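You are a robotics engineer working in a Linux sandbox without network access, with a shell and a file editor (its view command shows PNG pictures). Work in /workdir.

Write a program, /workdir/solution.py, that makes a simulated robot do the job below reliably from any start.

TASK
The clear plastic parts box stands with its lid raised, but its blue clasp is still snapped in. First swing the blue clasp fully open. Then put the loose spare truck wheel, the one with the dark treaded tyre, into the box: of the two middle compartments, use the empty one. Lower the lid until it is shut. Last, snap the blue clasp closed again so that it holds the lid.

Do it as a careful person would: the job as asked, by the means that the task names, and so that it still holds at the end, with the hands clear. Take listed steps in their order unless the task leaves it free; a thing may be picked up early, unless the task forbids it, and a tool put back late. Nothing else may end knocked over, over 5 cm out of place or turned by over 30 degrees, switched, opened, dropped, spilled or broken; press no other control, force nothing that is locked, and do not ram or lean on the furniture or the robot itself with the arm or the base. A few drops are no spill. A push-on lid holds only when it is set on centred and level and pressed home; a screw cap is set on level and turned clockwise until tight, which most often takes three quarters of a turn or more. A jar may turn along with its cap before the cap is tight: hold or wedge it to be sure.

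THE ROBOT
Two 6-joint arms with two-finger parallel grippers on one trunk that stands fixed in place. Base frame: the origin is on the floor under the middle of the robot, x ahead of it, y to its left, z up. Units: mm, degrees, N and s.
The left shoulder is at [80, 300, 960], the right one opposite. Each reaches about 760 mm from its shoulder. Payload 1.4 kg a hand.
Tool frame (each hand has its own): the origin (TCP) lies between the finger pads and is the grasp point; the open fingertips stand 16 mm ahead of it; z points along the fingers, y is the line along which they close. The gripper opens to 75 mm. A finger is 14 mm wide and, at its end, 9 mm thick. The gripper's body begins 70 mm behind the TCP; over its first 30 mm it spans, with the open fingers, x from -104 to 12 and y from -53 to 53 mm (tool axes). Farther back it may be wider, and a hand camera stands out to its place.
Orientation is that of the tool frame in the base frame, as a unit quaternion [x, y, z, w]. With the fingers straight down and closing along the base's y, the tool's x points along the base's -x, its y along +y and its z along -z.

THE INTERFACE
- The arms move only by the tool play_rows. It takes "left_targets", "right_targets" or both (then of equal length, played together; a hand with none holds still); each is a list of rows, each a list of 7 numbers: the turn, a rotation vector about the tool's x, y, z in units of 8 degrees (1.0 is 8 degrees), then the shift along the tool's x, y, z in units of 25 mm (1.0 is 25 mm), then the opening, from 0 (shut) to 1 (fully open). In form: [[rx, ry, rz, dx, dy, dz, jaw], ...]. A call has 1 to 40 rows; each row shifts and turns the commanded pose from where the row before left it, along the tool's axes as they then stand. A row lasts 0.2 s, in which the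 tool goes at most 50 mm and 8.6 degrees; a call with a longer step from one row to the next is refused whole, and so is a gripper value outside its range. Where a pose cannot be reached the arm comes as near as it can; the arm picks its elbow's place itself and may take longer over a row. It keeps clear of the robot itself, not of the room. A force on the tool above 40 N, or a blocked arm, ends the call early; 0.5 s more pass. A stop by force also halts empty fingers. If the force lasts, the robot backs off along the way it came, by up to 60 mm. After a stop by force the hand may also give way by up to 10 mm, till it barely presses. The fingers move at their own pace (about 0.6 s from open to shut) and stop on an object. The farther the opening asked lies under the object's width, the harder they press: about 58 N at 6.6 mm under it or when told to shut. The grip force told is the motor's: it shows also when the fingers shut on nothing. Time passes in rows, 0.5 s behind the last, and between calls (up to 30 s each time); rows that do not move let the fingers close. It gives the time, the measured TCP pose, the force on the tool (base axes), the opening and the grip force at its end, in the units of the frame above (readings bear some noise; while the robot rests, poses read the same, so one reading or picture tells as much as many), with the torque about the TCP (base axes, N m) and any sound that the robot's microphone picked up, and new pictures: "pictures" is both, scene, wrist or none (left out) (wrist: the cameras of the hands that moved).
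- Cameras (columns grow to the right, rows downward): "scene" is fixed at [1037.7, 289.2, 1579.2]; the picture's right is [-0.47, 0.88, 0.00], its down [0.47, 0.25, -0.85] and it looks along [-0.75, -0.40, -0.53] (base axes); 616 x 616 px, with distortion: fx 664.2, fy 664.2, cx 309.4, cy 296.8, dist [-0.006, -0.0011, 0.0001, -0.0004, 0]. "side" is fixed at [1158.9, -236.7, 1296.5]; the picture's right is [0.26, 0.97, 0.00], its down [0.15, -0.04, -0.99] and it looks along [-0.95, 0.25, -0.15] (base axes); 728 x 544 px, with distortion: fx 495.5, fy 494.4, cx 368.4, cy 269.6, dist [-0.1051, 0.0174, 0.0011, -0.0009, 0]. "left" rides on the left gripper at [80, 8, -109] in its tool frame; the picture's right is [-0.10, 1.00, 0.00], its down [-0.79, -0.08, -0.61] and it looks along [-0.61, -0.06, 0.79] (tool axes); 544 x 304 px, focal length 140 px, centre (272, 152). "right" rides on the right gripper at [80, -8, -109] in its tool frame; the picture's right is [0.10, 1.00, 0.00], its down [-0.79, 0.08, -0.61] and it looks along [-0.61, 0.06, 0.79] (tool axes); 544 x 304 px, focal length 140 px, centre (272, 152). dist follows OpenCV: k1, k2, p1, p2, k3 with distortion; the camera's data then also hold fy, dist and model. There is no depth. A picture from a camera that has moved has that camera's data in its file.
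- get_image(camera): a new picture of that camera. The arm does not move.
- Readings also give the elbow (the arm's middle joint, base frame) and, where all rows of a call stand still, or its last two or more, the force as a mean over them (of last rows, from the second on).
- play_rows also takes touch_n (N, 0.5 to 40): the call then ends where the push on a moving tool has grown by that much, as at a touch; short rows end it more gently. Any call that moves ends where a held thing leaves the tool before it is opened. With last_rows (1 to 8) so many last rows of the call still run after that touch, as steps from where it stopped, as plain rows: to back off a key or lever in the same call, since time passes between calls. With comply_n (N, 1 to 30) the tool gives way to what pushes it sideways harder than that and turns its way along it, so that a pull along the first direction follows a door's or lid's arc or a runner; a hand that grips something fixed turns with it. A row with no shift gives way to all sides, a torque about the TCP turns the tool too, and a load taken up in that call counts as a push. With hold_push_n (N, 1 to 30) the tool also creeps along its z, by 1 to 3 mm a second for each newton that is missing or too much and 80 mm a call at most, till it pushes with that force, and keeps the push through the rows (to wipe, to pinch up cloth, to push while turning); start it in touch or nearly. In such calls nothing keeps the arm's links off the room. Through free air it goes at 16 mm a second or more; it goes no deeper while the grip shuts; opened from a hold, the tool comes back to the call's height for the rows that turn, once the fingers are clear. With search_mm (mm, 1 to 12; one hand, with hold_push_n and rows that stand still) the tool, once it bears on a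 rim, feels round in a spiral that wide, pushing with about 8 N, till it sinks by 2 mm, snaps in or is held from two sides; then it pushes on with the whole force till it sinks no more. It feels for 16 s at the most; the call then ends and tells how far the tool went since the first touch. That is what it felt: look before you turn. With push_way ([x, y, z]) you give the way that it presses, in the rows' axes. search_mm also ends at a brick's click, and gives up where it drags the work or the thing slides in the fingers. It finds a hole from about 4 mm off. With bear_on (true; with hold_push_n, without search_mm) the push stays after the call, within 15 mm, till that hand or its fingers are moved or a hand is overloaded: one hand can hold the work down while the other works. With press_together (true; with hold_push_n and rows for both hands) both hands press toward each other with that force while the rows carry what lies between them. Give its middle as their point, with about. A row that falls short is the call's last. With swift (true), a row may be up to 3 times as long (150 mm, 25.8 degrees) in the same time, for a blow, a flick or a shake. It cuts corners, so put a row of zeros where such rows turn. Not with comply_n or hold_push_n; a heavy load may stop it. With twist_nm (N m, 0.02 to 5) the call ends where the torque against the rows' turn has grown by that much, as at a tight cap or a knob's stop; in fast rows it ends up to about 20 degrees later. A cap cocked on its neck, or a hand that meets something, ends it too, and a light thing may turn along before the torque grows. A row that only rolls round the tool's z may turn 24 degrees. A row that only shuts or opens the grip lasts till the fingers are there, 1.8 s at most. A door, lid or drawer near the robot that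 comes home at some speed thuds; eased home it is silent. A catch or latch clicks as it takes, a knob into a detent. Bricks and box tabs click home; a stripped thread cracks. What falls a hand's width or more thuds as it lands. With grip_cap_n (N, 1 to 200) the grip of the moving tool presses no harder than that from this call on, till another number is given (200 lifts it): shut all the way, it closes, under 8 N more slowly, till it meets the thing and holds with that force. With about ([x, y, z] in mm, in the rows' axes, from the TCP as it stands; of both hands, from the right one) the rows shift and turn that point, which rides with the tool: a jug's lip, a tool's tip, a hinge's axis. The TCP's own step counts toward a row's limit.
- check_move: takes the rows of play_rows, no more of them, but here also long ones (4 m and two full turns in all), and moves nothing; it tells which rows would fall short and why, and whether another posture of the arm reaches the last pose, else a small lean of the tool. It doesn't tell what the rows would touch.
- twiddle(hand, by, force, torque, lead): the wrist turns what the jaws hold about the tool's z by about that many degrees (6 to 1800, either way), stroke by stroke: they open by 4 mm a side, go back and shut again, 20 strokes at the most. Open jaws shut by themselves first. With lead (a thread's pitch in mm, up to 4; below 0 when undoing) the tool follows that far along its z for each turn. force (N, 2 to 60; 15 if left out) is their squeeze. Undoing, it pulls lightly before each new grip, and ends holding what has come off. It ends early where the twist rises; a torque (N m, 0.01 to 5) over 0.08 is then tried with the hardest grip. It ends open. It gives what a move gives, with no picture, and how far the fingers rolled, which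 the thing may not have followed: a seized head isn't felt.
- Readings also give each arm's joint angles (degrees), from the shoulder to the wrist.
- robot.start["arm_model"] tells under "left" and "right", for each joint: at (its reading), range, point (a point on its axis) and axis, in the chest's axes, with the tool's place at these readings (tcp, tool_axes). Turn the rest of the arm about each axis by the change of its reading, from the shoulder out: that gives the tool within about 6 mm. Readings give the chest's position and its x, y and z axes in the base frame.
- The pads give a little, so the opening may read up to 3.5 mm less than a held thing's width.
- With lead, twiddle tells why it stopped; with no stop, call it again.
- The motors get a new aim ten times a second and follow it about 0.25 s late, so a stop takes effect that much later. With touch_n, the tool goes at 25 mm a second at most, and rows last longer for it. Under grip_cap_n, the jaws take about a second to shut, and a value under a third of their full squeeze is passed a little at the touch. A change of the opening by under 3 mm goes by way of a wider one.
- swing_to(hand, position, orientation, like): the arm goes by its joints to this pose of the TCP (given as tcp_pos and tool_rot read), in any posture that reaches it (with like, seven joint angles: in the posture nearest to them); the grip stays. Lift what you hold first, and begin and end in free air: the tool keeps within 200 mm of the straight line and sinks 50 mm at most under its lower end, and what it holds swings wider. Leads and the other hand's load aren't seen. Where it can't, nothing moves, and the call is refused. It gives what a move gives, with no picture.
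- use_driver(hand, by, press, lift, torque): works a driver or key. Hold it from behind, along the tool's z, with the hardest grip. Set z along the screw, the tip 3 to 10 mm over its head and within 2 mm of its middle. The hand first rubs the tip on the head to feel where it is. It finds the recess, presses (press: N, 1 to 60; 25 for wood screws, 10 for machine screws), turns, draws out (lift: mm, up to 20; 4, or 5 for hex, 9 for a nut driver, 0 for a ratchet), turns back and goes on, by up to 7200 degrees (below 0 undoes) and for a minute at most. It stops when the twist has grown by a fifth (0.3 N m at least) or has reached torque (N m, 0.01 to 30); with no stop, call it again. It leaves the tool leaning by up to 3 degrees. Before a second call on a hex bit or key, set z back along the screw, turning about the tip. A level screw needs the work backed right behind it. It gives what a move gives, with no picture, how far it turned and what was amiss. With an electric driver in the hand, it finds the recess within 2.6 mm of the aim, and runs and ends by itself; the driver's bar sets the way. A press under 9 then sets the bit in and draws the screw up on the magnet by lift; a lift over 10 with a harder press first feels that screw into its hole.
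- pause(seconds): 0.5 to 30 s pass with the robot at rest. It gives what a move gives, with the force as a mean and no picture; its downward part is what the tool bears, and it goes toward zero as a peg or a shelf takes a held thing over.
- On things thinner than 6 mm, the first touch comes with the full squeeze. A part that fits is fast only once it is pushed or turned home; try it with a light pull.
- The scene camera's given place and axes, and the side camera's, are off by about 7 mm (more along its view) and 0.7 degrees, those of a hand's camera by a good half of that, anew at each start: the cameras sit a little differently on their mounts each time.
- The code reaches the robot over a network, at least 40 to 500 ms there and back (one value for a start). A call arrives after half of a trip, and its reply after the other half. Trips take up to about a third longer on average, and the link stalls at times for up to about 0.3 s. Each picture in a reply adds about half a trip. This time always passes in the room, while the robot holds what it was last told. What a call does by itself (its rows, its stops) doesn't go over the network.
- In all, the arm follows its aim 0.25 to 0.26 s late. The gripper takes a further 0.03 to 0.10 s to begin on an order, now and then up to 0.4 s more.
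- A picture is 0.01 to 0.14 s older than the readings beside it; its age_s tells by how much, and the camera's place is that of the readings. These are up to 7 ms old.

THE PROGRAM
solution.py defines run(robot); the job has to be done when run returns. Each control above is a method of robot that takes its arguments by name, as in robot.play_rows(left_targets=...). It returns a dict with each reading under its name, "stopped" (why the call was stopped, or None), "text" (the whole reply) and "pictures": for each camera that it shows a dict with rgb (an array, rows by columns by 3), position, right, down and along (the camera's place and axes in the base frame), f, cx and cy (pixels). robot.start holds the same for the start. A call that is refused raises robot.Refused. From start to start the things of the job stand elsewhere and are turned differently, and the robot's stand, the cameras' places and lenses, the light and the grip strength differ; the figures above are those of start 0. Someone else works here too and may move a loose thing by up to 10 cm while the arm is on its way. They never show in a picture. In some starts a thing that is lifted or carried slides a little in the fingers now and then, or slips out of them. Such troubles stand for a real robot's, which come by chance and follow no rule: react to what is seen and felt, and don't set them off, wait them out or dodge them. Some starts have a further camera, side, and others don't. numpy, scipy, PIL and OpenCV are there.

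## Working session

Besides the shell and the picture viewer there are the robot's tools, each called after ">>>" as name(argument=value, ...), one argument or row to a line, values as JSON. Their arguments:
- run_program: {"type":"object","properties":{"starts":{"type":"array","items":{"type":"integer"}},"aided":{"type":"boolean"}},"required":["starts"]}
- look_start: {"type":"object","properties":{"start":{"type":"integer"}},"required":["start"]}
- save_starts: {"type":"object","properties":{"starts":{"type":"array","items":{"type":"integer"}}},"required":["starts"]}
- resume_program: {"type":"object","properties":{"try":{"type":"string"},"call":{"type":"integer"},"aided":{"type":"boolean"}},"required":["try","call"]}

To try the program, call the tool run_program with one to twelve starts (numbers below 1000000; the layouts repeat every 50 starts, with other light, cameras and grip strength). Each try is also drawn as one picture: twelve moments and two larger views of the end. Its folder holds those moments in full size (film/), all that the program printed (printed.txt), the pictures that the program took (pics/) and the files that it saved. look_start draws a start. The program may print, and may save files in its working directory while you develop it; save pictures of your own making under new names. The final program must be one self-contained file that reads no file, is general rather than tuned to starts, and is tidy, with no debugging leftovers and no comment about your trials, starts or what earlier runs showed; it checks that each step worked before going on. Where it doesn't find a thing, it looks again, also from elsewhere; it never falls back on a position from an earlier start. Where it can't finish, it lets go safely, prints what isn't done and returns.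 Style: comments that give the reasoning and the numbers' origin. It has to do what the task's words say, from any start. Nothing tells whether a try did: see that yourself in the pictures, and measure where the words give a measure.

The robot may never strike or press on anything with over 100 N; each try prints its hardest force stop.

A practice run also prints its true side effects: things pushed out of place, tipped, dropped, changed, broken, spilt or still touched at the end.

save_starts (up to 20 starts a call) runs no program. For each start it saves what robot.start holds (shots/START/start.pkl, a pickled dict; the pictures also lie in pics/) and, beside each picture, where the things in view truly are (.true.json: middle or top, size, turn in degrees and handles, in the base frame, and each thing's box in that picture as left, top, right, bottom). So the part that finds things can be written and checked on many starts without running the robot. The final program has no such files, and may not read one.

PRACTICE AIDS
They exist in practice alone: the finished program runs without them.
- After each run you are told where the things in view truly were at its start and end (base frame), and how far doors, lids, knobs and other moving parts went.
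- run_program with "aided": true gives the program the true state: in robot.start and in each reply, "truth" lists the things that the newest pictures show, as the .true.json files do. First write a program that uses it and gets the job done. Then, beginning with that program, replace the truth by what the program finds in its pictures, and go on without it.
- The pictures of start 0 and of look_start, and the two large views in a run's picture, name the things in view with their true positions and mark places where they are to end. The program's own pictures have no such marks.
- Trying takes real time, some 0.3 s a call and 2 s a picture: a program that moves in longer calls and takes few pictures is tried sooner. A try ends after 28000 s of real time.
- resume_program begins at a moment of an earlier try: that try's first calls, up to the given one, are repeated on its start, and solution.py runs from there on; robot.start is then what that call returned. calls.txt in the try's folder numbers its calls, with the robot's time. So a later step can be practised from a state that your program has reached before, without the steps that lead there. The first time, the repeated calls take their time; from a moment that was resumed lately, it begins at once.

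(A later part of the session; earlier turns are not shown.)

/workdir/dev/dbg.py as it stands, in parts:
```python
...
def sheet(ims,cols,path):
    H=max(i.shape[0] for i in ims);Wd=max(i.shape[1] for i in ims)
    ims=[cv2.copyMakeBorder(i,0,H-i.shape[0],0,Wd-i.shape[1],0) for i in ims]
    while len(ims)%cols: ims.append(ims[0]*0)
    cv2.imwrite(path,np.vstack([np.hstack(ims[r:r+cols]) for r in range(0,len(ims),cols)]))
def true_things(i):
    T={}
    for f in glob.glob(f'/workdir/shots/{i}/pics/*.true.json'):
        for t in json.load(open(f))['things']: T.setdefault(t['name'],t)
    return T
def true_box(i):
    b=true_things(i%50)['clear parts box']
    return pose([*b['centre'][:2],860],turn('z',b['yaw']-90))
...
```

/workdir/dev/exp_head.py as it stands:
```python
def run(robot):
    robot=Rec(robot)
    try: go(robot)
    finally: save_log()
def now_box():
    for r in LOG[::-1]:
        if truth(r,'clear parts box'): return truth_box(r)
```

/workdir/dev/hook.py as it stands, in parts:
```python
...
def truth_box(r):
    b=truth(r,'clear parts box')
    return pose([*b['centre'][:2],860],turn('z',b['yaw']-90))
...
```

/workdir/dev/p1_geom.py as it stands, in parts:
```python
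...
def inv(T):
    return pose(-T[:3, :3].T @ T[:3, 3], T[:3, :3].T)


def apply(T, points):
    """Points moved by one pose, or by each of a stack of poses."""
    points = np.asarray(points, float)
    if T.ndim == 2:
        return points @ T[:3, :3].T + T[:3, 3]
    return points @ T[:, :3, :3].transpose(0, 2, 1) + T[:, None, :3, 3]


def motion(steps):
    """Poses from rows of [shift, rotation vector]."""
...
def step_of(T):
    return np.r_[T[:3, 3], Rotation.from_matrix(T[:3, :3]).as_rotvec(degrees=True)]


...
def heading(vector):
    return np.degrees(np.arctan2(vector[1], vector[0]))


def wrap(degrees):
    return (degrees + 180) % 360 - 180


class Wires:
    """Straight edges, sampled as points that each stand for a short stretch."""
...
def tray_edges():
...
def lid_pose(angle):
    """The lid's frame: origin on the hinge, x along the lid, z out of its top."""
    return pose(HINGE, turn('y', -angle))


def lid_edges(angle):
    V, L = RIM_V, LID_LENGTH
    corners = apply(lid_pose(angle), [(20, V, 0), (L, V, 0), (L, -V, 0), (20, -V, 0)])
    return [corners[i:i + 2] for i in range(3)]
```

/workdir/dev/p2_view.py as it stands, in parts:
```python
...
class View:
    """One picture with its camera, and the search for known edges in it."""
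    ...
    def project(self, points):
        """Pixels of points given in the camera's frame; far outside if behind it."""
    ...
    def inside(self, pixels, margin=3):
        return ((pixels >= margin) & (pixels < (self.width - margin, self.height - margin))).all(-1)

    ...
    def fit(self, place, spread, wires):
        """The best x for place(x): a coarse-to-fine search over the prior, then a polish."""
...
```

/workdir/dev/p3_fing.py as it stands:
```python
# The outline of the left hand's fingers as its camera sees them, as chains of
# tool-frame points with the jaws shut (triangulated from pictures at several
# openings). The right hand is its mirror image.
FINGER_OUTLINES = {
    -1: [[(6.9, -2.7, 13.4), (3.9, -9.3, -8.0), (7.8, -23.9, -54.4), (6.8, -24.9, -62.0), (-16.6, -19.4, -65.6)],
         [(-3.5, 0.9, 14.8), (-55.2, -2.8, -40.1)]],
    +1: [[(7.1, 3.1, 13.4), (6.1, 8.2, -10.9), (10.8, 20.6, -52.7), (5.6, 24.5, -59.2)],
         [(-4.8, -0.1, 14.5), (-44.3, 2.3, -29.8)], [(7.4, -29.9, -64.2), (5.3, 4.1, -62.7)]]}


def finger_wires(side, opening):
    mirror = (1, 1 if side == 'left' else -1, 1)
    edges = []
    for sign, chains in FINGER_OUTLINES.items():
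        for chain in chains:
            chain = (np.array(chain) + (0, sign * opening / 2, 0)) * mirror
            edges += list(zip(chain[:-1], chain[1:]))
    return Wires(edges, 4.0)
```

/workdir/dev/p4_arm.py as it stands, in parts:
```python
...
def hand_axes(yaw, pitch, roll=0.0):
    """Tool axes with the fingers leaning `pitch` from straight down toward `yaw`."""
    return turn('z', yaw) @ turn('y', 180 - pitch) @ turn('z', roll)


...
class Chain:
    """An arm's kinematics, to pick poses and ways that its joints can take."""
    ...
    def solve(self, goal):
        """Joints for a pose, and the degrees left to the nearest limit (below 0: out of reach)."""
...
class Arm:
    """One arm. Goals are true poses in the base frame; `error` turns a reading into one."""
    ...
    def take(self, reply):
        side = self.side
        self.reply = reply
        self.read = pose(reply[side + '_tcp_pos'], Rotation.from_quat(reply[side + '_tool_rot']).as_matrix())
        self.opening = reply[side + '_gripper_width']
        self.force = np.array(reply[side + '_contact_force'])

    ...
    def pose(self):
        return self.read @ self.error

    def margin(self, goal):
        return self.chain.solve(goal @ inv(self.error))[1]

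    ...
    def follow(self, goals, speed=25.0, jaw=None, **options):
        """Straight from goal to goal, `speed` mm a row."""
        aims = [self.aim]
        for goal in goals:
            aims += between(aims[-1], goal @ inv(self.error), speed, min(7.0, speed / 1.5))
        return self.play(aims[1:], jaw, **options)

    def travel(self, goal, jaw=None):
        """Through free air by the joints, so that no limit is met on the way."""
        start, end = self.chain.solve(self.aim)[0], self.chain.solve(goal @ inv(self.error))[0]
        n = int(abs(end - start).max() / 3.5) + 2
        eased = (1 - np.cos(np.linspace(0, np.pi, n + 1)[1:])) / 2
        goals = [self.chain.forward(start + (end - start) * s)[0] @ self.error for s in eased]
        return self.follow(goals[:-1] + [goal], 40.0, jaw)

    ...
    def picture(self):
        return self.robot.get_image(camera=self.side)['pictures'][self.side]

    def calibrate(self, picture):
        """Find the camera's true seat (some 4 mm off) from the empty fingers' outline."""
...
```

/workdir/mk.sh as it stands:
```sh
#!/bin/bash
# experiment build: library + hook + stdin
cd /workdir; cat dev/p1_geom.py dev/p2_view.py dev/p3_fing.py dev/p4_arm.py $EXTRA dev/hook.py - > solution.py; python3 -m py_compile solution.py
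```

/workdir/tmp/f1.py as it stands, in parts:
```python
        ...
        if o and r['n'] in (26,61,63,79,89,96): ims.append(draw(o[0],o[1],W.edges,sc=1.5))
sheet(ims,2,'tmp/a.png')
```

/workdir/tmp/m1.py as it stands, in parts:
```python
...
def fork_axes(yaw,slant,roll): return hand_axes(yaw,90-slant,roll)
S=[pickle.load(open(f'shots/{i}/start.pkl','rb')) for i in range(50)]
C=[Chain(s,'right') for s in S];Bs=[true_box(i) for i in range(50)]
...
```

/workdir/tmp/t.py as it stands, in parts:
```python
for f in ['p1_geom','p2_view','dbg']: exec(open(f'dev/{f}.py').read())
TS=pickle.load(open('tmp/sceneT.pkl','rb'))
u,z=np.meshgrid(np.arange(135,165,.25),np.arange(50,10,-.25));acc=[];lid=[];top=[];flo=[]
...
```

```bash
cd /workdir; cut -c1-190 runs/010_start2/dbg.txt
```

```text
3 over at [186.9  52.2 105.8] F [ 4.3  1.8 -1.7] w 74.8 True 540 0.51 [ 3.5  2.4  2.7  0.4  1.5 -0.7] clasp 0.0 lid 85.0 box [580.0, -33.0, 878.0] -148.0
5 near at [168.9  51.2  69.1] F [ 7.4  2.7 -0.7] w 39.7 True 565 0.50 [-1.   0.1 -0.8 -0.2  0.5 -0.3] clasp 0.0 lid 85.0 box [580.0, -33.0, 878.0] -148.0
9 grip at [156.6  50.6  44.7] F [0.6 0.2 2.8] w 21.6  
11 turned at [163.7  49.2  29.9] F [-0.8 -2.1  0.8] w 21.6  clasp 36.9 lid 84.7 box [581.0, -35.0, 878.0] -148.0
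15 near at [173.9  50.9  65.8] F [ 8.4  4.3 -2.6] w 39.5 True 481 0.43 [-2.3 -0.   1.4  0.1 -0.1  0.1] clasp 36.9 lid 84.7 box [581.0, -35.0, 878.0] -148.0
19 grip at [161.7  50.3  38.9] F [ 0.1 -0.1  1.1] w 22.2  
21 turned at [165.8  49.2  20.6] F [-3.3 -1.5  0.3] w 22.3  clasp 70.0 lid 84.6 box [581.0, -36.0, 878.0] -148.0
28 r at [-60.  172.3 168.5] F [-2.5 -4.9  1.6] w 75.0 True 680 0.53 [-3.  -1.2 -3.9 -1.  -2.1  2.9] clasp 70.0 lid 84.6 box [581.0, -36.0, 878.0] -148.0
30 r2 at [-125.3  123.5  289.5] F [1.7 0.9 1.2] w 75.0 False 246 0.87 [ -1.4 -20.6  -9.6  -3.3   1.5   0.1] clasp 70.0 lid 86.9 box [590.0, -35.0, 878.0] -145.0
35 lid12 at [108.2  77.4  89.8] F [-0.9 -0.9  3. ] w 26.0 True 685 0.58 [ 7.8 -4.2  0.4  3.2 -2.1 -0.9] clasp 70.0 lid 10.3 box [590.0, -35.0, 878.0] -145.0
42 w12 at [109.6  81.9  73.6] F [-1.   4.6 -0.5] w 26.0 True 741 0.86 [ 3.8 -1.5 -0.7 -0.   0.8  0.2] clasp 70.0 lid 6.2 box [591.0, -34.0, 878.0] -145.0
47 w8 at [106.2  85.5  64.7] F [ 1.4 -0.  -0.4] w 26.0  clasp 70.0 lid 3.4 box [591.0, -34.0, 878.0] -145.0
51 w5 at [105.5  88.4  63.4] F [ 1.  -3.5 -0.7] w 26.3  clasp 70.0 lid 2.5 box [591.0, -34.0, 878.0] -145.0
56 w3 at [105.9  89.8  61.4] F [ 0.8 -3.4 -0.3] w 26.3  clasp 70.0 lid 1.8 box [591.0, -34.0, 878.0] -145.0
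61 w2 at [106.2  90.5  60.5] F [ 1.1 -4.6  0.8] w 26.0  clasp 70.0 lid 1.6 box [591.0, -34.0, 878.0] -145.0
66 w1 at [106.6  91.7  59.5] F [ 0.5 -2.3  2.9] w 26.0  clasp 70.0 lid 1.3 box [591.0, -34.0, 878.0] -145.0
71 w0 at [105.6  91.9  58.8] F [ 1.  -1.6  3.5] w 25.9  clasp 70.0 lid 1.2 box [591.0, -34.0, 878.0] -145.0
76 w-1 at [106.2  93.3  58.2] F [ 1.3 -0.6  3.5] w 25.9  clasp 70.0 lid 1.0 box [591.0, -34.0, 878.0] -145.0
81 w-2 at [106.3  94.2  57.5] F [-0.6 -0.2  6.5] w 25.6  clasp 70.0 lid 1.0 box [591.0, -34.0, 878.0] -145.0
86 w-4 at [106.1  95.6  56.3] F [ 0.3  2.  10.2] w 25.5  clasp 70.0 lid 0.9 box [591.0, -34.0, 878.0] -145.0
   !call 87 {'heard': 'thud'}
89 r at [  4.2 214.5 131. ] F [ 1.1 -1.6 -2.8] w 26.0 True 530 0.68 [-18.6  -1.8  -1.5  -3.9   2.1  -0.6] clasp 70.0 lid -0.0 box [589.0, -35.0, 878.0] -145.0
92 look at [197.2  47.9  77.5] F [-3.7 -2.4  2.4] w 74.9 True 416 0.53 [ 2.5 -2.5 -1.3 -0.7  0.2 -0.6] clasp 70.0 lid -0.0 box [589.0, -35.0, 878.0] -145.0
94 near at [189.6  51.7  91.4] F [-4.1 -2.9  1.6] w 39.7 True 451 0.56 [ 1.   1.5  0.6 -0.4  0.2 -0.5] clasp 70.0 lid -0.0 box [589.0, -35.0, 878.0] -145.0
97 grip at [171.3  48.9  32.5] F [2.2 0.8 0.8] w 21.9  
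99 turned at [159.6  48.8  50.6] F [ 9.2  2.9 -0.6] w 21.9  clasp 34.8 lid -0.0 box [590.0, -35.0, 878.0] -145.0
103 look at [200.   51.6  88.5] F [-5.1 -3.9  0.7] w 0.0 True 405 0.53 [-0.2  1.8 -0.3  0.2  0.2  0. ] clasp 34.8 lid -0.0 box [590.0, -35.0, 878.0] -145.0
106 pre at [190.6  49.6  29.4] F [ 0.9 -1.   2.1] w 0.0  clasp 34.8 lid -0.0 box [590.0, -35.0, 878.0] -145.0
110 push35 at [182.   49.   29.5] F [-1.  -1.5 -1. ] w 0.0  clasp 34.8 lid -0.0 box [590.0, -35.0, 878.0] -145.0
114 push30 at [179.   50.2  32.8] F [2.  0.6 0.3] w 0.0  clasp 34.8 lid -0.0 box [590.0, -35.0, 878.0] -145.0
117 push25 at [178.   50.1  34. ] F [ 5.6  3.3 -1.2] w 0.0  clasp 34.7 lid -0.0 box [590.0, -35.0, 878.0] -145.0
121 push20 at [177.5  50.1  35.3] F [ 3.1  2.5 -1. ] w 0.0  clasp 33.1 lid -0.0 box [590.0, -35.0, 878.0] -145.0
125 push15 at [174.5  50.   39.7] F [ 1.1 -0.7  1.3] w 0.0  clasp 17.8 lid -0.0 box [590.0, -35.0, 878.0] -145.0
129 push10 at [172.7  50.5  40.8] F [ 3.5  1.6 -0.7] w 0.0  clasp 10.6 lid -0.0 box [590.0, -35.0, 878.0] -145.0
   !call 130 {'heard': 'click'}
133 push5 at [169.9  49.1  44.2] F [-1.8 -2.6  1.1] w 0.0  clasp -0.0 lid -0.0 box [590.0, -35.0, 878.0] -145.0
135 push0 at [170.   49.2  44.1] F [-1.5 -1.5  1.4] w 0.0  clasp 0.0 lid -0.0 box [590.0, -35.0, 878.0] -145.0
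139 push0 at [169.   50.6  43.9] F [5.6 2.6 1.8] w 0.0  clasp -0.0 lid -0.0 box [590.0, -36.0, 878.0] -145.0
142 push0 at [165.5  50.9  43.8] F [5.9 1.7 0. ] w 0.0  clasp -0.0 lid -0.0 box [592.0, -38.0, 878.0] -144.0
144 push0 at [162.8  49.9  43.4] F [4.9 3.3 0.6] w 0.0  clasp -0.0 lid -0.0 box [595.0, -40.0, 878.0] -144.0
147 end at [180.4  47.4  91.3] F [-2.5 -1.3  0.8] w 0.0 True 408 0.46 [-8.6 -2.9 -0.9 -0.1 -0.2  0.1] clasp 0.0 lid -0.0 box [595.0, -40.0, 878.0] -144.0
```

```bash
cd /workdir
cp tmp/e.py dev/exp010.py
cat dev/exp_head.py - > tmp/e.py <<'E'
def go(robot):
    B=truth_box(robot.start)
    L=Arm(robot,'left');Rr=Arm(robot,'right')
    TL=Wires(tray_edges()+lid_edges(85))
    G=lambda p,yaw,pitch,roll=0:B@pose(p,hand_axes(yaw,pitch,roll))
    def look(A,g):
        if A.margin(g)<3: return
        A.travel(g);A.picture()
    L.follow([pose((0,0,80))@L.pose])
    for p,y,pi in (((185,50,110),180,20),((190,50,110),180,50),((175,50,85),180,20),((185,50,110),180,5),((200,50,95),180,35),((200,50,95),180,48),((60,45,130),180,35),((20,45,110),180,45),((20,45,110),195,30),((170,-60,110),200,30),((200,-120,120),200,40),((185,50,110),180,20)):
        look(L,G(p,y,pi))
    L.travel(G((300,-80,140),190,30),75)
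    Rr.follow([pose((-50,0,80))@Rr.pose])
    def lid(a,d,w=26,slant=25,up=0):
        R=hand_axes(-90,90-slant,-90)
        return B@lid_pose(a)@pose((250,90-d,-1.2-d*np.tan(np.radians(slant))+up),R)@pose((0,-w/2,-15))
    look(Rr,G((-60,190,180),-100,40))
    for a in (85,70,50,30,12): look(Rr,lid(a,-70,up=-35))
    for p,y,pi in (((60,60,140),-90,30),((0,45,110),-90,45),((0,45,110),-110,25),((120,0,120),-90,45),((-60,190,180),-100,40)):
        look(Rr,G(p,y,pi))
E
./mk.sh < tmp/e.py
```

```text
(no output)
```

>>> run_program(
  starts=[0,7,12,21],
  aided=true,
)

```text
start 0: the program ran to its end; ended at 93 s after 45 calls; force stops 0; side effects: none; picture: runs/011_start0/film.png
truly, at the start (base frame, mm): parts box clasp middle [357.0, -38.0, 891.0], turned to 0.0 degrees (shut 0.0, open 70.0); spare truck wheel middle [474.0, 175.0, 874.0], turned -32.0 degrees; middle right compartment top [442.0, -165.0, 863.0], turned -148.0 degrees; parts box lid middle [550.0, -253.0, 1042.0], turned to 85.0 degrees (shut 0.0, open 105.0); washer middle [389.0, -119.0, 865.0], turned -147.0 degrees; washer middle [391.0, -84.0, 865.0], turned -147.0 degrees; clear parts box middle [480.0, -141.0, 878.0], turned -148.0 degrees; washer middle [394.0, -50.0, 865.0], turned -147.0 degrees; ball bearing middle [512.0, -133.0, 867.0], turned -147.0 degrees; blue spare wheel hub middle [566.0, -223.0, 873.0], turned -127.0 degrees; nut middle [458.0, -63.0, 868.0], turned -97.0 degrees; grey spare wheel hub middle [571.0, -173.0, 873.0], turned -147.0 degrees; ball bearing middle [526.0, -100.0, 867.0], turned -147.0 degrees; nut middle [468.0, -37.0, 868.0], turned -122.0 degrees; nut middle [479.0, -12.0, 868.0], turned -147.0 degrees; white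 USB test lamp middle [697.0, 90.0, 864.0], turned 105.0 degrees
truly, at the end (base frame, mm): parts box clasp middle [357.0, -38.0, 891.0], turned to 0.0 degrees (shut 0.0, open 70.0); spare truck wheel middle [474.0, 175.0, 874.0], turned -32.0 degrees; middle right compartment top [442.0, -165.0, 863.0], turned -148.0 degrees; parts box lid middle [550.0, -253.0, 1042.0], turned to 85.0 degrees (shut 0.0, open 105.0); nut middle [479.0, -12.0, 868.0], turned -147.0 degrees; washer middle [394.0, -50.0, 865.0], turned -147.0 degrees; nut middle [468.0, -37.0, 868.0], turned -122.0 degrees; washer middle [389.0, -119.0, 865.0], turned -147.0 degrees; clear parts box middle [480.0, -141.0, 878.0], turned -148.0 degrees; nut middle [458.0, -63.0, 868.0], turned -97.0 degrees; washer middle [391.0, -84.0, 865.0], turned -147.0 degrees; blue spare wheel hub middle [566.0, -223.0, 873.0], turned -127.0 degrees; ball bearing middle [512.0, -133.0, 867.0], turned -147.0 degrees; grey spare wheel hub middle [571.0, -173.0, 873.0], turned -147.0 degrees; ball bearing middle [526.0, -100.0, 867.0], turned -147.0 degrees; white USB test lamp middle [697.0, 90.0, 864.0], turned 105.0 degrees
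truly, parts that move: parts box clasp turns from 0 (shut) to 70 (open) degrees: 0 at the start, 0 to 0 on the way, 0 at the end; parts box lid turns from 0 (shut) to 105 (open) degrees: 85 at the start, 85 to 85 on the way, 85 at the end

start 7: the program ran to its end; ended at 76 s after 47 calls; force stops 0; side effects: none; picture: runs/011_start7/film.png
truly, at the start (base frame, mm): parts box clasp middle [407.0, 22.0, 891.0], turned to 0.0 degrees (shut 0.0, open 70.0); spare truck wheel middle [599.0, 260.0, 874.0], turned 93.0 degrees; middle right compartment top [492.0, -105.0, 863.0], turned -148.0 degrees; parts box lid middle [600.0, -193.0, 1042.0], turned to 85.0 degrees (shut 0.0, open 105.0); washer middle [439.0, -59.0, 865.0], turned -147.0 degrees; clear parts box middle [530.0, -81.0, 878.0], turned -148.0 degrees; blue spare wheel hub middle [616.0, -163.0, 873.0], turned -127.0 degrees; ball bearing middle [562.0, -73.0, 867.0], turned -147.0 degrees; washer middle [441.0, -24.0, 865.0], turned -147.0 degrees; nut middle [529.0, 48.0, 868.0], turned -147.0 degrees; grey spare wheel hub middle [621.0, -113.0, 873.0], turned -147.0 degrees; washer middle [444.0, 10.0, 865.0], turned -147.0 degrees; nut middle [518.0, 23.0, 868.0], turned -122.0 degrees; ball bearing middle [576.0, -40.0, 867.0], turned -147.0 degrees; nut middle [508.0, -3.0, 868.0], turned -97.0 degrees; sponge middle [745.0, -300.0, 876.0]
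truly, at the end (base frame, mm): parts box clasp middle [407.0, 22.0, 891.0], turned to 0.0 degrees (shut 0.0, open 70.0); spare truck wheel middle [599.0, 260.0, 874.0], turned 93.0 degrees; middle right compartment top [492.0, -105.0, 863.0], turned -148.0 degrees; parts box lid middle [600.0, -193.0, 1042.0], turned to 85.0 degrees (shut 0.0, open 105.0); nut middle [529.0, 48.0, 868.0], turned -147.0 degrees; washer middle [444.0, 10.0, 865.0], turned -147.0 degrees; nut middle [518.0, 23.0, 868.0], turned -122.0 degrees; washer middle [439.0, -59.0, 865.0], turned -147.0 degrees; clear parts box middle [530.0, -81.0, 878.0], turned -148.0 degrees; nut middle [508.0, -3.0, 868.0], turned -97.0 degrees; washer middle [441.0, -24.0, 865.0], turned -147.0 degrees; blue spare wheel hub middle [616.0, -163.0, 873.0], turned -127.0 degrees; ball bearing middle [562.0, -73.0, 867.0], turned -147.0 degrees; grey spare wheel hub middle [621.0, -113.0, 873.0], turned -147.0 degrees; ball bearing middle [576.0, -40.0, 867.0], turned -147.0 degrees; white USB test lamp middle [747.0, 150.0, 864.0], turned 105.0 degrees
truly, parts that move: parts box clasp turns from 0 (shut) to 70 (open) degrees: 0 at the start, 0 to 0 on the way, 0 at the end; parts box lid turns from 0 (shut) to 105 (open) degrees: 85 at the start, 85 to 85 on the way, 85 at the end

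start 12: the program ran to its end; ended at 85 s after 49 calls; force stops 0; side effects: none; picture: runs/011_start12/film.png
truly, at the start (base frame, mm): parts box clasp middle [407.0, 52.0, 891.0], turned to 0.0 degrees (shut 0.0, open 70.0); spare truck wheel middle [532.0, 216.0, 874.0], turned 16.0 degrees; middle right compartment top [492.0, -75.0, 863.0], turned -148.0 degrees; parts box lid middle [600.0, -163.0, 1042.0], turned to 85.0 degrees (shut 0.0, open 105.0); nut middle [529.0, 78.0, 868.0], turned -147.0 degrees; washer middle [444.0, 40.0, 865.0], turned -147.0 degrees; nut middle [518.0, 53.0, 868.0], turned -122.0 degrees; blue spare wheel hub middle [616.0, -133.0, 873.0], turned -127.0 degrees; washer middle [439.0, -29.0, 865.0], turned -147.0 degrees; clear parts box middle [530.0, -51.0, 878.0], turned -148.0 degrees; nut middle [508.0, 27.0, 868.0], turned -97.0 degrees; washer middle [441.0, 6.0, 865.0], turned -147.0 degrees; ball bearing middle [562.0, -43.0, 867.0], turned -147.0 degrees; grey spare wheel hub middle [621.0, -83.0, 873.0], turned -147.0 degrees; ball bearing middle [576.0, -10.0, 867.0], turned -147.0 degrees; sponge middle [745.0, -300.0, 876.0]
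truly, at the end (base frame, mm): parts box clasp middle [407.0, 52.0, 891.0], turned to 0.0 degrees (shut 0.0, open 70.0); spare truck wheel middle [532.0, 216.0, 874.0], turned 16.0 degrees; middle right compartment top [492.0, -75.0, 863.0], turned -148.0 degrees; parts box lid middle [600.0, -163.0, 1042.0], turned to 85.0 degrees (shut 0.0, open 105.0); nut middle [529.0, 78.0, 868.0], turned -147.0 degrees; washer middle [444.0, 40.0, 865.0], turned -147.0 degrees; nut middle [518.0, 53.0, 868.0], turned -122.0 degrees; washer middle [439.0, -29.0, 865.0], turned -147.0 degrees; nut middle [508.0, 27.0, 868.0], turned -97.0 degrees; clear parts box middle [530.0, -51.0, 878.0], turned -148.0 degrees; washer middle [441.0, 6.0, 865.0], turned -147.0 degrees; blue spare wheel hub middle [616.0, -133.0, 873.0], turned -127.0 degrees; ball bearing middle [562.0, -43.0, 867.0], turned -147.0 degrees; grey spare wheel hub middle [621.0, -83.0, 873.0], turned -147.0 degrees; ball bearing middle [576.0, -10.0, 867.0], turned -147.0 degrees; white USB test lamp middle [747.0, 180.0, 864.0], turned 105.0 degrees
truly, parts that move: parts box clasp turns from 0 (shut) to 70 (open) degrees: 0 at the start, 0 to 0 on the way, 0 at the end; parts box lid turns from 0 (shut) to 105 (open) degrees: 85 at the start, 85 to 85 on the way, 85 at the end

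start 21: the program ran to its end; ended at 72 s after 43 calls; force stops 0; side effects: none; picture: runs/011_start21/film.png
truly, at the start (base frame, mm): parts box clasp middle [357.0, -52.0, 891.0], turned to 0.0 degrees (shut 0.0, open 70.0); spare truck wheel middle [456.0, 77.0, 874.0], turned -79.0 degrees; middle right compartment top [442.0, -179.0, 863.0], turned -148.0 degrees; parts box lid middle [550.0, -267.0, 1042.0], turned to 85.0 degrees (shut 0.0, open 105.0); washer middle [389.0, -133.0, 865.0], turned -147.0 degrees; washer middle [391.0, -98.0, 865.0], turned -147.0 degrees; clear parts box middle [480.0, -155.0, 878.0], turned -148.0 degrees; washer middle [394.0, -64.0, 865.0], turned -147.0 degrees; ball bearing middle [512.0, -147.0, 867.0], turned -147.0 degrees; blue spare wheel hub middle [566.0, -237.0, 873.0], turned -127.0 degrees; nut middle [458.0, -77.0, 868.0], turned -97.0 degrees; ball bearing middle [526.0, -114.0, 867.0], turned -147.0 degrees; grey spare wheel hub middle [571.0, -187.0, 873.0], turned -147.0 degrees; nut middle [468.0, -51.0, 868.0], turned -122.0 degrees; nut middle [479.0, -26.0, 868.0], turned -147.0 degrees; white USB test lamp middle [697.0, 76.0, 864.0], turned 105.0 degrees
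truly, at the end (base frame, mm): parts box clasp middle [357.0, -52.0, 891.0], turned to 0.0 degrees (shut 0.0, open 70.0); spare truck wheel middle [456.0, 77.0, 874.0], turned -79.0 degrees; middle right compartment top [442.0, -179.0, 863.0], turned -148.0 degrees; parts box lid middle [550.0, -267.0, 1042.0], turned to 85.0 degrees (shut 0.0, open 105.0); nut middle [479.0, -26.0, 868.0], turned -147.0 degrees; washer middle [394.0, -64.0, 865.0], turned -147.0 degrees; nut middle [468.0, -51.0, 868.0], turned -122.0 degrees; washer middle [389.0, -133.0, 865.0], turned -147.0 degrees; nut middle [458.0, -77.0, 868.0], turned -97.0 degrees; clear parts box middle [480.0, -155.0, 878.0], turned -148.0 degrees; washer middle [391.0, -98.0, 865.0], turned -147.0 degrees; blue spare wheel hub middle [566.0, -237.0, 873.0], turned -127.0 degrees; ball bearing middle [512.0, -147.0, 867.0], turned -147.0 degrees; grey spare wheel hub middle [571.0, -187.0, 873.0], turned -147.0 degrees; ball bearing middle [526.0, -114.0, 867.0], turned -147.0 degrees; white USB test lamp middle [697.0, 76.0, 864.0], turned 105.0 degrees
truly, parts that move: parts box clasp turns from 0 (shut) to 70 (open) degrees: 0 at the start, 0 to 0 on the way, 0 at the end; parts box lid turns from 0 (shut) to 105 (open) degrees: 85 at the start, 85 to 85 on the way, 85 at the end
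```

```bash
cd /workdir; cat > tmp/c1.py <<'E'
for f in ['p1_geom','p2_view','p3_fing','p4_arm','dbg']: exec(open(f'dev/{f}.py').read())
TL=Wires(tray_edges()+lid_edges(85))
D={}
for s in (0,7,12,21):
    LOG=pickle.load(open(f'runs/011_start{s}/log.pkl','rb'))
    class Fake: start=LOG[0]
    box=true_box(s)
    for h in ('left','right'):
        A=Arm(Fake,h);A.calibrate(LOG[0]['pictures'][h]);out=[]
        for r in LOG:
            if h+'_tcp_pos' in r: A.take(r);j=np.array(r[h+'_joint angles'])[A.chain.used]
            if r['call']=='get_image' and h in r['pictures']:
                v=View(r['pictures'][h]);it=inv(A.pose)@box
                x,cov,found,share=v.fit(lambda x:inv(A.mount)@motion(x)@it,[12]*3+[3]*3,TL)
                E=A.error@inv(motion(x))
                if found>300: A.error=E
                out.append(dict(n=r['n'],read=A.read,j=j,E=E,cov=cov,found=found,share=share))
                if s in (0,12): print(s,h[0],r['n'],round(found),round(share,2),step_of(E),np.sqrt(np.diag(cov))[:3],j.round())
        D[s,h]=out
pickle.dump(D,open('tmp/calib.pkl','wb'))
E
python3 tmp/c1.py
```

```text
0 l 3 546 0.5 [-2.8 -4.9 -0.2 -0.5 -1.2 -1.6] [0.3 0.6 0.5] [ 47.  24.  78.  59.  86. -10.]
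0 l 5 550 0.51 [-2.6 -7.7 -4.4 -0.2 -1.4 -0.7] [0.2 0.7 0.6] [ 45.  -0. 119.  13.  80.  -8.]
0 l 7 635 0.56 [-2.3 -4.7 -0.6 -0.2 -1.5 -1.4] [0.2 0.5 0.5] [ 48.  25.  81.  53.  86. -10.]
0 l 9 474 0.43 [-3.4 -5.3  1.9 -0.2 -1.8 -1.8] [0.3 0.7 0.7] [ 48.  41.  50.  84.  89. -10.]
0 l 11 526 0.5 [-2.4 -6.9 -2.7 -0.3 -1.2 -0.9] [0.3 0.7 0.7] [ 46.   9. 106.  32.  83. -10.]
0 l 13 447 0.44 [-2.6 -6.7 -4.6 -0.  -1.3 -0.7] [0.3 0.7 0.7] [ 45.  -0. 121.  12.  80.  -9.]
0 l 15 959 0.68 [-2.1 -4.8 -0.6 -0.3 -1.7 -1.2] [0.2 0.2 0.3] [48. 41. 51. 53. 84. -8.]
0 l 17 965 0.66 [-1.4 -4.4 -1.2 -0.4 -1.3 -1.1] [0.1 0.2 0.2] [49. 41. 60. 35. 84. -6.]
0 l 19 831 0.6 [-1.4 -6.  -3.   0.1 -1.8 -1.3] [0.2 0.3 0.3] [35. 26. 78. 46. 88. -3.]
0 l 21 923 0.67 [-3.2 -4.3 -4.2  0.2 -1.4 -0.9] [0.3 0.4 0.6] [ 25.  17.  91.  33.  82. -10.]
0 l 23 600 0.55 [-3.5 -5.3 -0.8 -0.4 -1.2 -1.6] [0.3 0.5 0.5] [ 47.  23.  78.  58.  86. -10.]
0 r 27 676 0.56 [ 1.9  2.2  2.5 -0.3  1.5  1.6] [0.6 0.7 0.8] [ -5. -19. 113.  50.  73. -21.]
0 r 29 277 0.98 [-4.3  6.   4.2  4.1  0.5  3.1] [ 8.7  4.6 11.2] [-28. -15. 108.  51.  11. -72.]
0 r 31 584 0.78 [ 6.9  3.7  3.5 -0.4  0.3  3.1] [0.4 0.5 0.3] [-10. -39. 131.  29.  32. -64.]
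0 r 33 516 0.78 [ 5.5  5.7  0.8 -1.2  1.1  1.6] [0.4 0.7 0.7] [ 23. -54. 150.  17.  69. -66.]
0 r 35 530 0.78 [ 6.2  7.5  3.6 -1.3  0.8  0.4] [0.6 0.4 0.9] [ 50. -52. 167.   0. 101. -72.]
0 r 37 1386 0.75 [ 3.1 -1.   1.   0.3  1.9  1. ] [0.2 0.2 0.2] [28.  6. 97. 48. 88. -4.]
0 r 39 1353 0.67 [ 4.  -0.3  2.3  0.1  1.8  1.3] [0.1 0.2 0.1] [ 16.   1. 115.  21.  79. -11.]
0 r 41 1412 0.73 [ 1.2 -2.4  1.4  0.6  1.6  1.1] [0.1 0.2 0.1] [20. 15. 90. 50. 93.  7.]
0 r 43 925 0.64 [ 5.  -4.4  2.9  0.6  2.   0.9] [0.2 0.1 0.3] [ 37.   8. 105.  22.  93.   4.]
0 r 45 714 0.58 [ 2.3  3.1  2.  -0.2  1.6  1.6] [0.6 0.7 0.8] [ -5. -19. 112.  50.  73. -21.]
12 l 3 551 0.52 [ 1.8  3.4  0.5 -1.3  2.8  0.7] [0.3 0.6 0.5] [ 33.  20.  84.  59.  82. -24.]
12 l 5 520 0.5 [ 4.4  1.3  2.4 -0.8  2.3  0.8] [0.2 0.6 0.5] [ 26.  -2. 120.  17.  66. -22.]
12 l 7 648 0.6 [ 2.1  3.   1.  -1.2  2.3  0.8] [0.2 0.5 0.4] [ 33.  21.  87.  53.  81. -23.]
12 l 9 496 0.47 [ 0.8  3.1  0.3 -1.3  1.9  0.9] [0.3 0.6 0.6] [ 35.  33.  63.  79.  88. -23.]
12 l 11 498 0.48 [ 3.6  0.9  1.8 -1.   2.2  1. ] [0.3 0.6 0.6] [ 29.   6. 108.  36.  74. -25.]
12 l 13 392 0.4 [ 4.6  1.3  1.6 -0.8  2.3  0.8] [0.3 0.8 0.7] [ 26.  -2. 122.  18.  66. -23.]
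12 l 15 972 0.67 [ 4.   2.6  2.5 -1.3  2.   0.8] [0.2 0.2 0.2] [ 36.  33.  62.  50.  77. -18.]
12 l 17 963 0.63 [ 5.5  2.9  3.4 -1.5  2.   0.8] [0.1 0.1 0.2] [ 37.  34.  70.  33.  76. -15.]
12 l 19 944 0.67 [ 3.5  3.3  3.4 -1.8  1.7  1.2] [0.2 0.2 0.2] [40. 53. 31. 65. 88. -3.]
12 l 21 736 0.59 [ 2.2 -0.7  2.2 -1.3  1.9  1.2] [0.3 0.3 0.4] [ 21.  27.  77.  49.  82. -15.]
12 l 23 868 0.64 [ 1.1 -0.8  3.2 -0.5  2.5  1.1] [0.3 0.4 0.6] [ 10.  23.  84.  38.  73. -22.]
12 l 25 594 0.56 [ 1.7  3.   0.9 -1.2  2.6  0.7] [0.3 0.5 0.5] [ 33.  20.  84.  58.  81. -23.]
12 r 29 652 0.54 [-2.1  1.6 -4.7 -0.8 -1.3  1.1] [0.7 0.6 0.8] [ 14.  -7. 104.  44.  85.  -6.]
12 r 31 217 0.86 [-1.8  7.1  1.  -0.4 -2.6 -0.5] [6.4 0.5 9.3] [-17.  -6. 113. -10.  17. -11.]
12 r 33 248 0.81 [-5.2 12.3  0.3  6.5  0.9  0.7] [11.6  4.7 11.4] [ -6. -16. 118.   5.  30. -32.]
12 r 35 492 0.79 [-4.7  2.  -5.2  0.3 -1.7  0.6] [0.5 0.5 0.3] [ 16. -27. 130.   6.  56. -48.]
12 r 37 412 0.68 [-6.1  0.7 -6.3  0.5 -1.4  0.5] [0.5 0.8 0.8] [ 40. -28. 142.  -3.  85. -59.]
12 r 39 476 0.74 [-4.8  1.3 -4.5  1.  -1.3  0.9] [0.6 0.5 0.9] [ 54. -14. 152. -22. 105. -69.]
12 r 41 1401 0.75 [-0.1  4.1 -3.6 -0.9 -1.   1. ] [0.2 0.3 0.2] [35. 26. 70. 54. 92.  2.]
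12 r 43 1282 0.64 [-1.2  3.4 -4.3 -0.8 -1.1  0.9] [0.1 0.2 0.1] [27. 18. 95. 22. 87. -4.]
12 r 45 1475 0.77 [ 0.   0.8 -2.6 -1.2 -0.8  1.3] [0.1 0.2 0.1] [28. 36. 60. 60. 96. 15.]
12 r 47 917 0.64 [-0.   1.8 -2.9 -1.  -0.6  1.1] [0.2 0.1 0.3] [42. 30. 77. 30. 97.  8.]
12 r 49 709 0.58 [-2.4  3.2 -3.9 -1.1 -1.2  0.9] [0.6 0.5 0.7] [ 14.  -7. 104.  43.  85.  -6.]
```

```bash
cd /workdir
cat > tmp/s1.py <<'E'
for f in ['p1_geom','p2_view','p3_fing','p4_arm','dbg']: exec(open(f'dev/{f}.py').read())
ST=dict(pickle.load(open('tmp/sceneT.pkl','rb')))
ims=[];rows=[]
for i in range(50):
    s=pickle.load(open(f'shots/{i}/start.pkl','rb'));v=View(s['pictures']['scene']);T=ST[i]
    c=v.project(apply(T,[154,50,32]));w=v.project(apply(T@inv(true_box(i)),true_things(i)['spare truck wheel']['centre']))
    def crop(p,r,S):
        im=cv2.copyMakeBorder(v.picture['rgb'],200,200,200,200,0);x,y=np.rint(p+200).astype(int)
        return cv2.resize(im[y-r:y+r,x-r:x+r,::-1],(S,S),interpolation=cv2.INTER_CUBIC)
    im=np.hstack([crop(c,24,96),crop(w,40,96)]);cv2.putText(im,str(i),(2,12),0,.45,(0,0,255));ims.append(im)
sheet(ims,7,'tmp/a.png')
E
python3 tmp/s1.py
```

```text
(no output)
```

View /workdir/tmp/a.png

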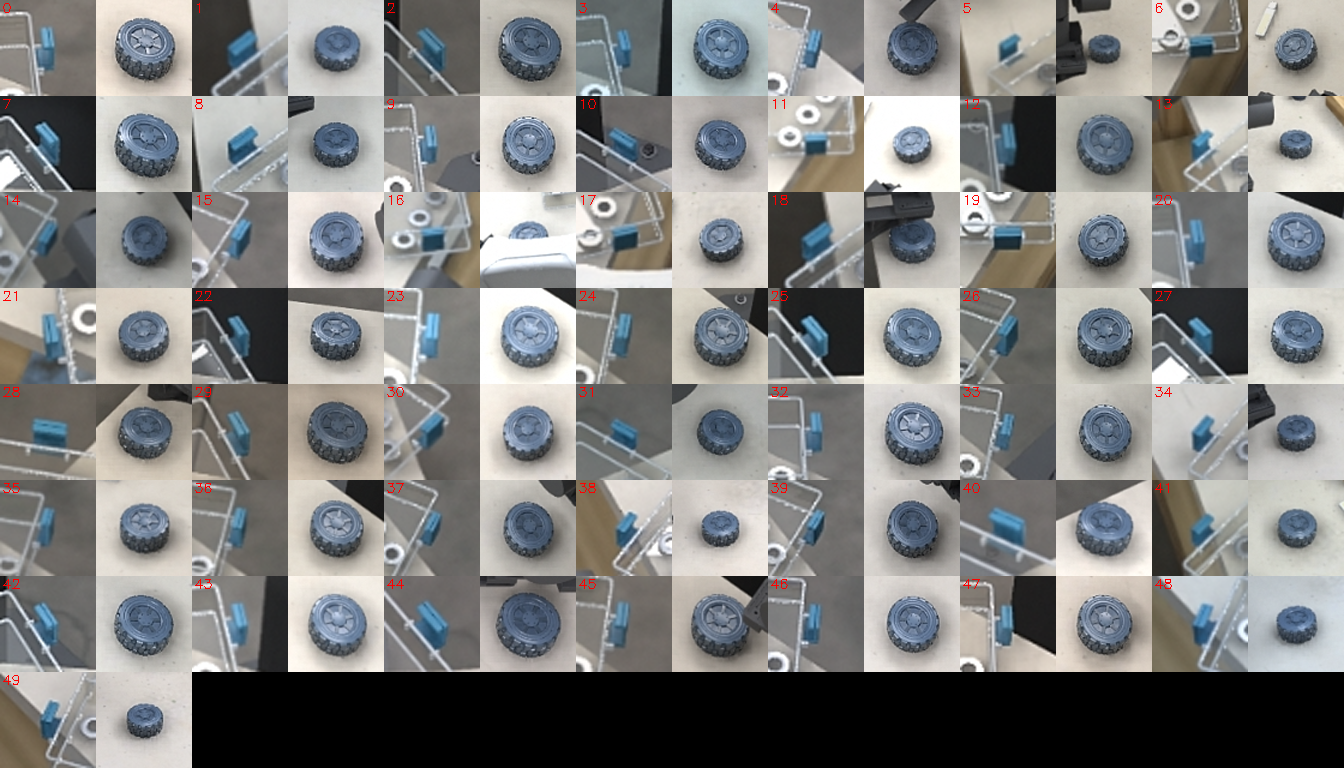

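```bash
cd /workdir; cat > tmp/m2.py <<'E'
for f in ['p1_geom','p2_view','p3_fing','p4_arm','dbg']: exec(open(f'dev/{f}.py').read())
def clearance(yaw,pitch,open_=67,bottom=9,depth=15):
    R=hand_axes(yaw,pitch)
    s=np.linspace(0,1,30)[:,None]
    ch=[(7,3,14.5)+s*np.array([0,6,-24]),(7,9,-9.5)+s*np.array([2,14,-45]),(-5,2,14.5)+s*np.array([-50,1,-55])]
    p=np.vstack(ch)+(0,open_/2,0);p=np.vstack([p,p*(1,-1,1)])-(0,0,8)
    p=p@R.T+(0,0,bottom+27-depth+6)
    p=p[p[:,2]<38,:2]
    p=np.vstack([p,[(30.5,30.5),(-30.5,-30.5)]])
    return ((np.array([92.6,86.4])-np.ptp(p,axis=0))/2).min()
print('yaw  ',list(range(0,91,10)))
for pitch in (0,10,20,30,40,48): print(pitch,np.array([clearance(y,pitch) for y in range(0,91,10)]))
res=[]
for i in range(50):
    s=pickle.load(open(f'shots/{i}/start.pkl','rb'));B=true_box(i);w=np.array(true_things(i)['spare truck wheel']['centre']);c=apply(B,(0,45,15))
    row=[]
    for h in ('left','right'):
        C=Chain(s,h)
        def need(p):
            for pitch in range(0,56,5):
                if all(C.solve(pose(p+(0,0,dz),hand_axes(heading(p-C.base),pitch)))[1]>3 for dz in (5,75)): return pitch
            return 99
        row+=[need(w),need(c),round(wrap(heading(c-C.base)-122))]
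    res.append(row+apply(inv(B),w)[:2].round().astype(int).tolist())
res=np.array(res)
print(res[np.argsort(res[:,1])][::2])
print(np.sort(np.minimum(res[:,:2].max(1),res[:,3:5].max(1))))
E
python3 tmp/m2.py
```

```text
yaw   [0, 10, 20, 30, 40, 50, 60, 70, 80, 90]
0 [2.4 3.  2.5 3.1 5.  8.  6.2 5.6 6.1 5.5]
10 [2.1 2.8 2.9 3.8 5.9 9.  6.9 6.  5.9 5.2]
20 [1.5 2.2 2.7 3.6 5.8 8.9 6.7 5.8 5.3 4.6]
30 [0.9 1.5 2.3 3.3 5.4 8.5 6.4 5.4 4.6 4. ]
40 [0.2 0.9 1.8 2.6 4.7 7.4 5.7 4.9 4.  3.3]
48 [-1.2 -0.6  0.4  0.9  2.7  5.1  4.   3.5  2.5  1.9]
[[  15   15 -151   99   30  -82  228 -146]
 [  10   20 -155   99   25  -85  330 -163]
 [  15   25 -156   99   25  -87  315 -200]
 [   5   25 -160   99   15  -88  329 -169]
 [   5   30 -161   55   20  -92  227  -82]
 [  30   30 -151   99   35  -88  263 -208]
 [   5   30 -162   99   15  -94  290 -110]
 [  25   35 -165   99   15  -98  253 -239]
 [  35   35 -171   99    5  -99  145 -253]
 [  10   35 -163   99   15  -95  309 -183]
 [  20   40 -166   99   10  -99  209 -165]
 [  20   40 -166   99   10  -99  227 -165]
 [  25   40 -160   99   25  -97  267 -193]
 [  15   40 -160   99   25  -97  237  -98]
 [  10   40 -173   30    0 -104  209 -103]
 [   5   40 -173   45    0 -102  271 -162]
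 [  45   40 -159   99   25  -96  187 -251]
 [  40   45 -162   99   20 -100  236 -255]
 [  35   45 -161   99   25  -99  257 -219]
 [   5   45 -174   25    0 -105  248  -76]
 [  40   50 -170   55   10 -107  153 -206]
 [  10   50 -171   35   10 -109  261 -107]
 [  20   55 -172   35    5 -111  216 -118]
 [  30   55 -172   45    5 -111  195 -174]
 [  25   99 -174   35    5 -117  241 -149]]
[15 20 20 25 25 25 25 30 30 30 30 30 30 30 35 35 35 35 35 35 35 35 35 40 40 40 40 40 40 40 40 40 40 40 40 45 45 45 45 45 45 45 45 50 50 50 50 55 55 55]
```

```bash
cd /workdir
cat > tmp/s2.py <<'E'
for f in ['p1_geom','p2_view','p3_fing','p4_arm','dbg']: exec(open(f'dev/{f}.py').read())
np.set_printoptions(precision=2)
ST=dict(pickle.load(open('tmp/sceneT.pkl','rb')))
ims=[];R={k:[] for k in ('clasp','wheel','bench','med','hwheel','hbench','hmed')}
def at(v,p):
    if not v.inside(p).all(): return None
    x,y=np.rint(p).astype(int).T;c=np.median(v.rgb[y,x],0)+4
    return c
for i in range(50):
    s=pickle.load(open(f'shots/{i}/start.pkl','rb'));v=View(s['pictures']['scene']);T=ST[i]
    W=np.array(true_things(i)['spare truck wheel']['centre'],float);a=np.linspace(0,6.28,20);ring=np.c_[np.cos(a),np.sin(a),0*a]
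    C=T@inv(true_box(i))
    for v,C,pre in ((v,C,''),(View(s['pictures']['left']),None,'h')):
        if C is None: C=inv(v.pose)
        w=at(v,v.project(apply(C,W+ring*15+(0,0,13))));b=at(v,v.project(apply(C,W+ring*70+(0,0,-14))))
        lg=np.log(v.rgb+4);g=v.rgb.mean(2);m=np.median((lg-lg[...,:1])[g>np.median(g)],0)
        if w is None or b is None: continue
        f=lambda c:[np.log(c[1]/c[0])-m[1],np.log(c[2]/c[0])-m[2],c.mean()/np.percentile(g,90)]
        R[pre+'wheel'].append(f(w));R[pre+'bench'].append(f(b));R[pre+'med'].append([m[1],m[2],np.percentile(g,90)])
        if not pre: R['clasp'].append(f(at(v,v.project(apply(T,[[154,50,32]])))))
        else:
            p=v.project(apply(C,W));im=cv2.copyMakeBorder(v.picture['rgb'],200,200,200,200,0);x,y=np.rint(p+200).astype(int)
            ims.append(cv2.resize(im[y-40:y+40,x-40:x+40,::-1],(120,120),interpolation=cv2.INTER_CUBIC))
for k,x in R.items():
    if x: print(k,len(x),np.percentile(x,[0,10,50,90,100],axis=0).T.tolist().__repr__() if 0 else np.round(np.percentile(x,[0,10,50,90,100],axis=0).T,2).tolist())
sheet(ims,10,'tmp/a.png')
E
python3 tmp/s2.py
```

```text
clasp 50 [[0.3, 0.39, 0.52, 0.68, 0.76], [0.49, 0.6, 0.76, 0.96, 1.07], [0.22, 0.25, 0.56, 0.67, 0.72]]
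wheel 50 [[0.1, 0.11, 0.19, 0.23, 0.25], [0.24, 0.25, 0.41, 0.49, 0.52], [0.32, 0.38, 0.47, 0.63, 0.74]]
bench 50 [[-0.02, -0.01, -0.0, 0.0, 0.01], [-0.05, -0.03, -0.01, 0.0, 0.01], [0.81, 0.85, 0.96, 1.0, 1.02]]
med 50 [[-0.06, -0.03, -0.01, 0.01, 0.08], [-0.15, -0.08, -0.04, 0.0, 0.08], [187.33, 212.03, 223.67, 250.07, 254.33]]
hwheel 50 [[-0.0, 0.01, 0.05, 0.15, 0.22], [0.02, 0.06, 0.13, 0.33, 0.45], [0.08, 0.13, 0.24, 0.68, 1.18]]
hbench 50 [[-0.05, -0.0, 0.03, 0.06, 0.13], [-0.01, 0.0, 0.09, 0.15, 0.3], [0.13, 0.19, 0.33, 0.99, 1.1]]
hmed 50 [[-0.11, -0.05, -0.02, 0.02, 0.04], [-0.22, -0.12, -0.05, 0.01, 0.06], [179.67, 191.4, 215.83, 231.9, 244.0]]
```

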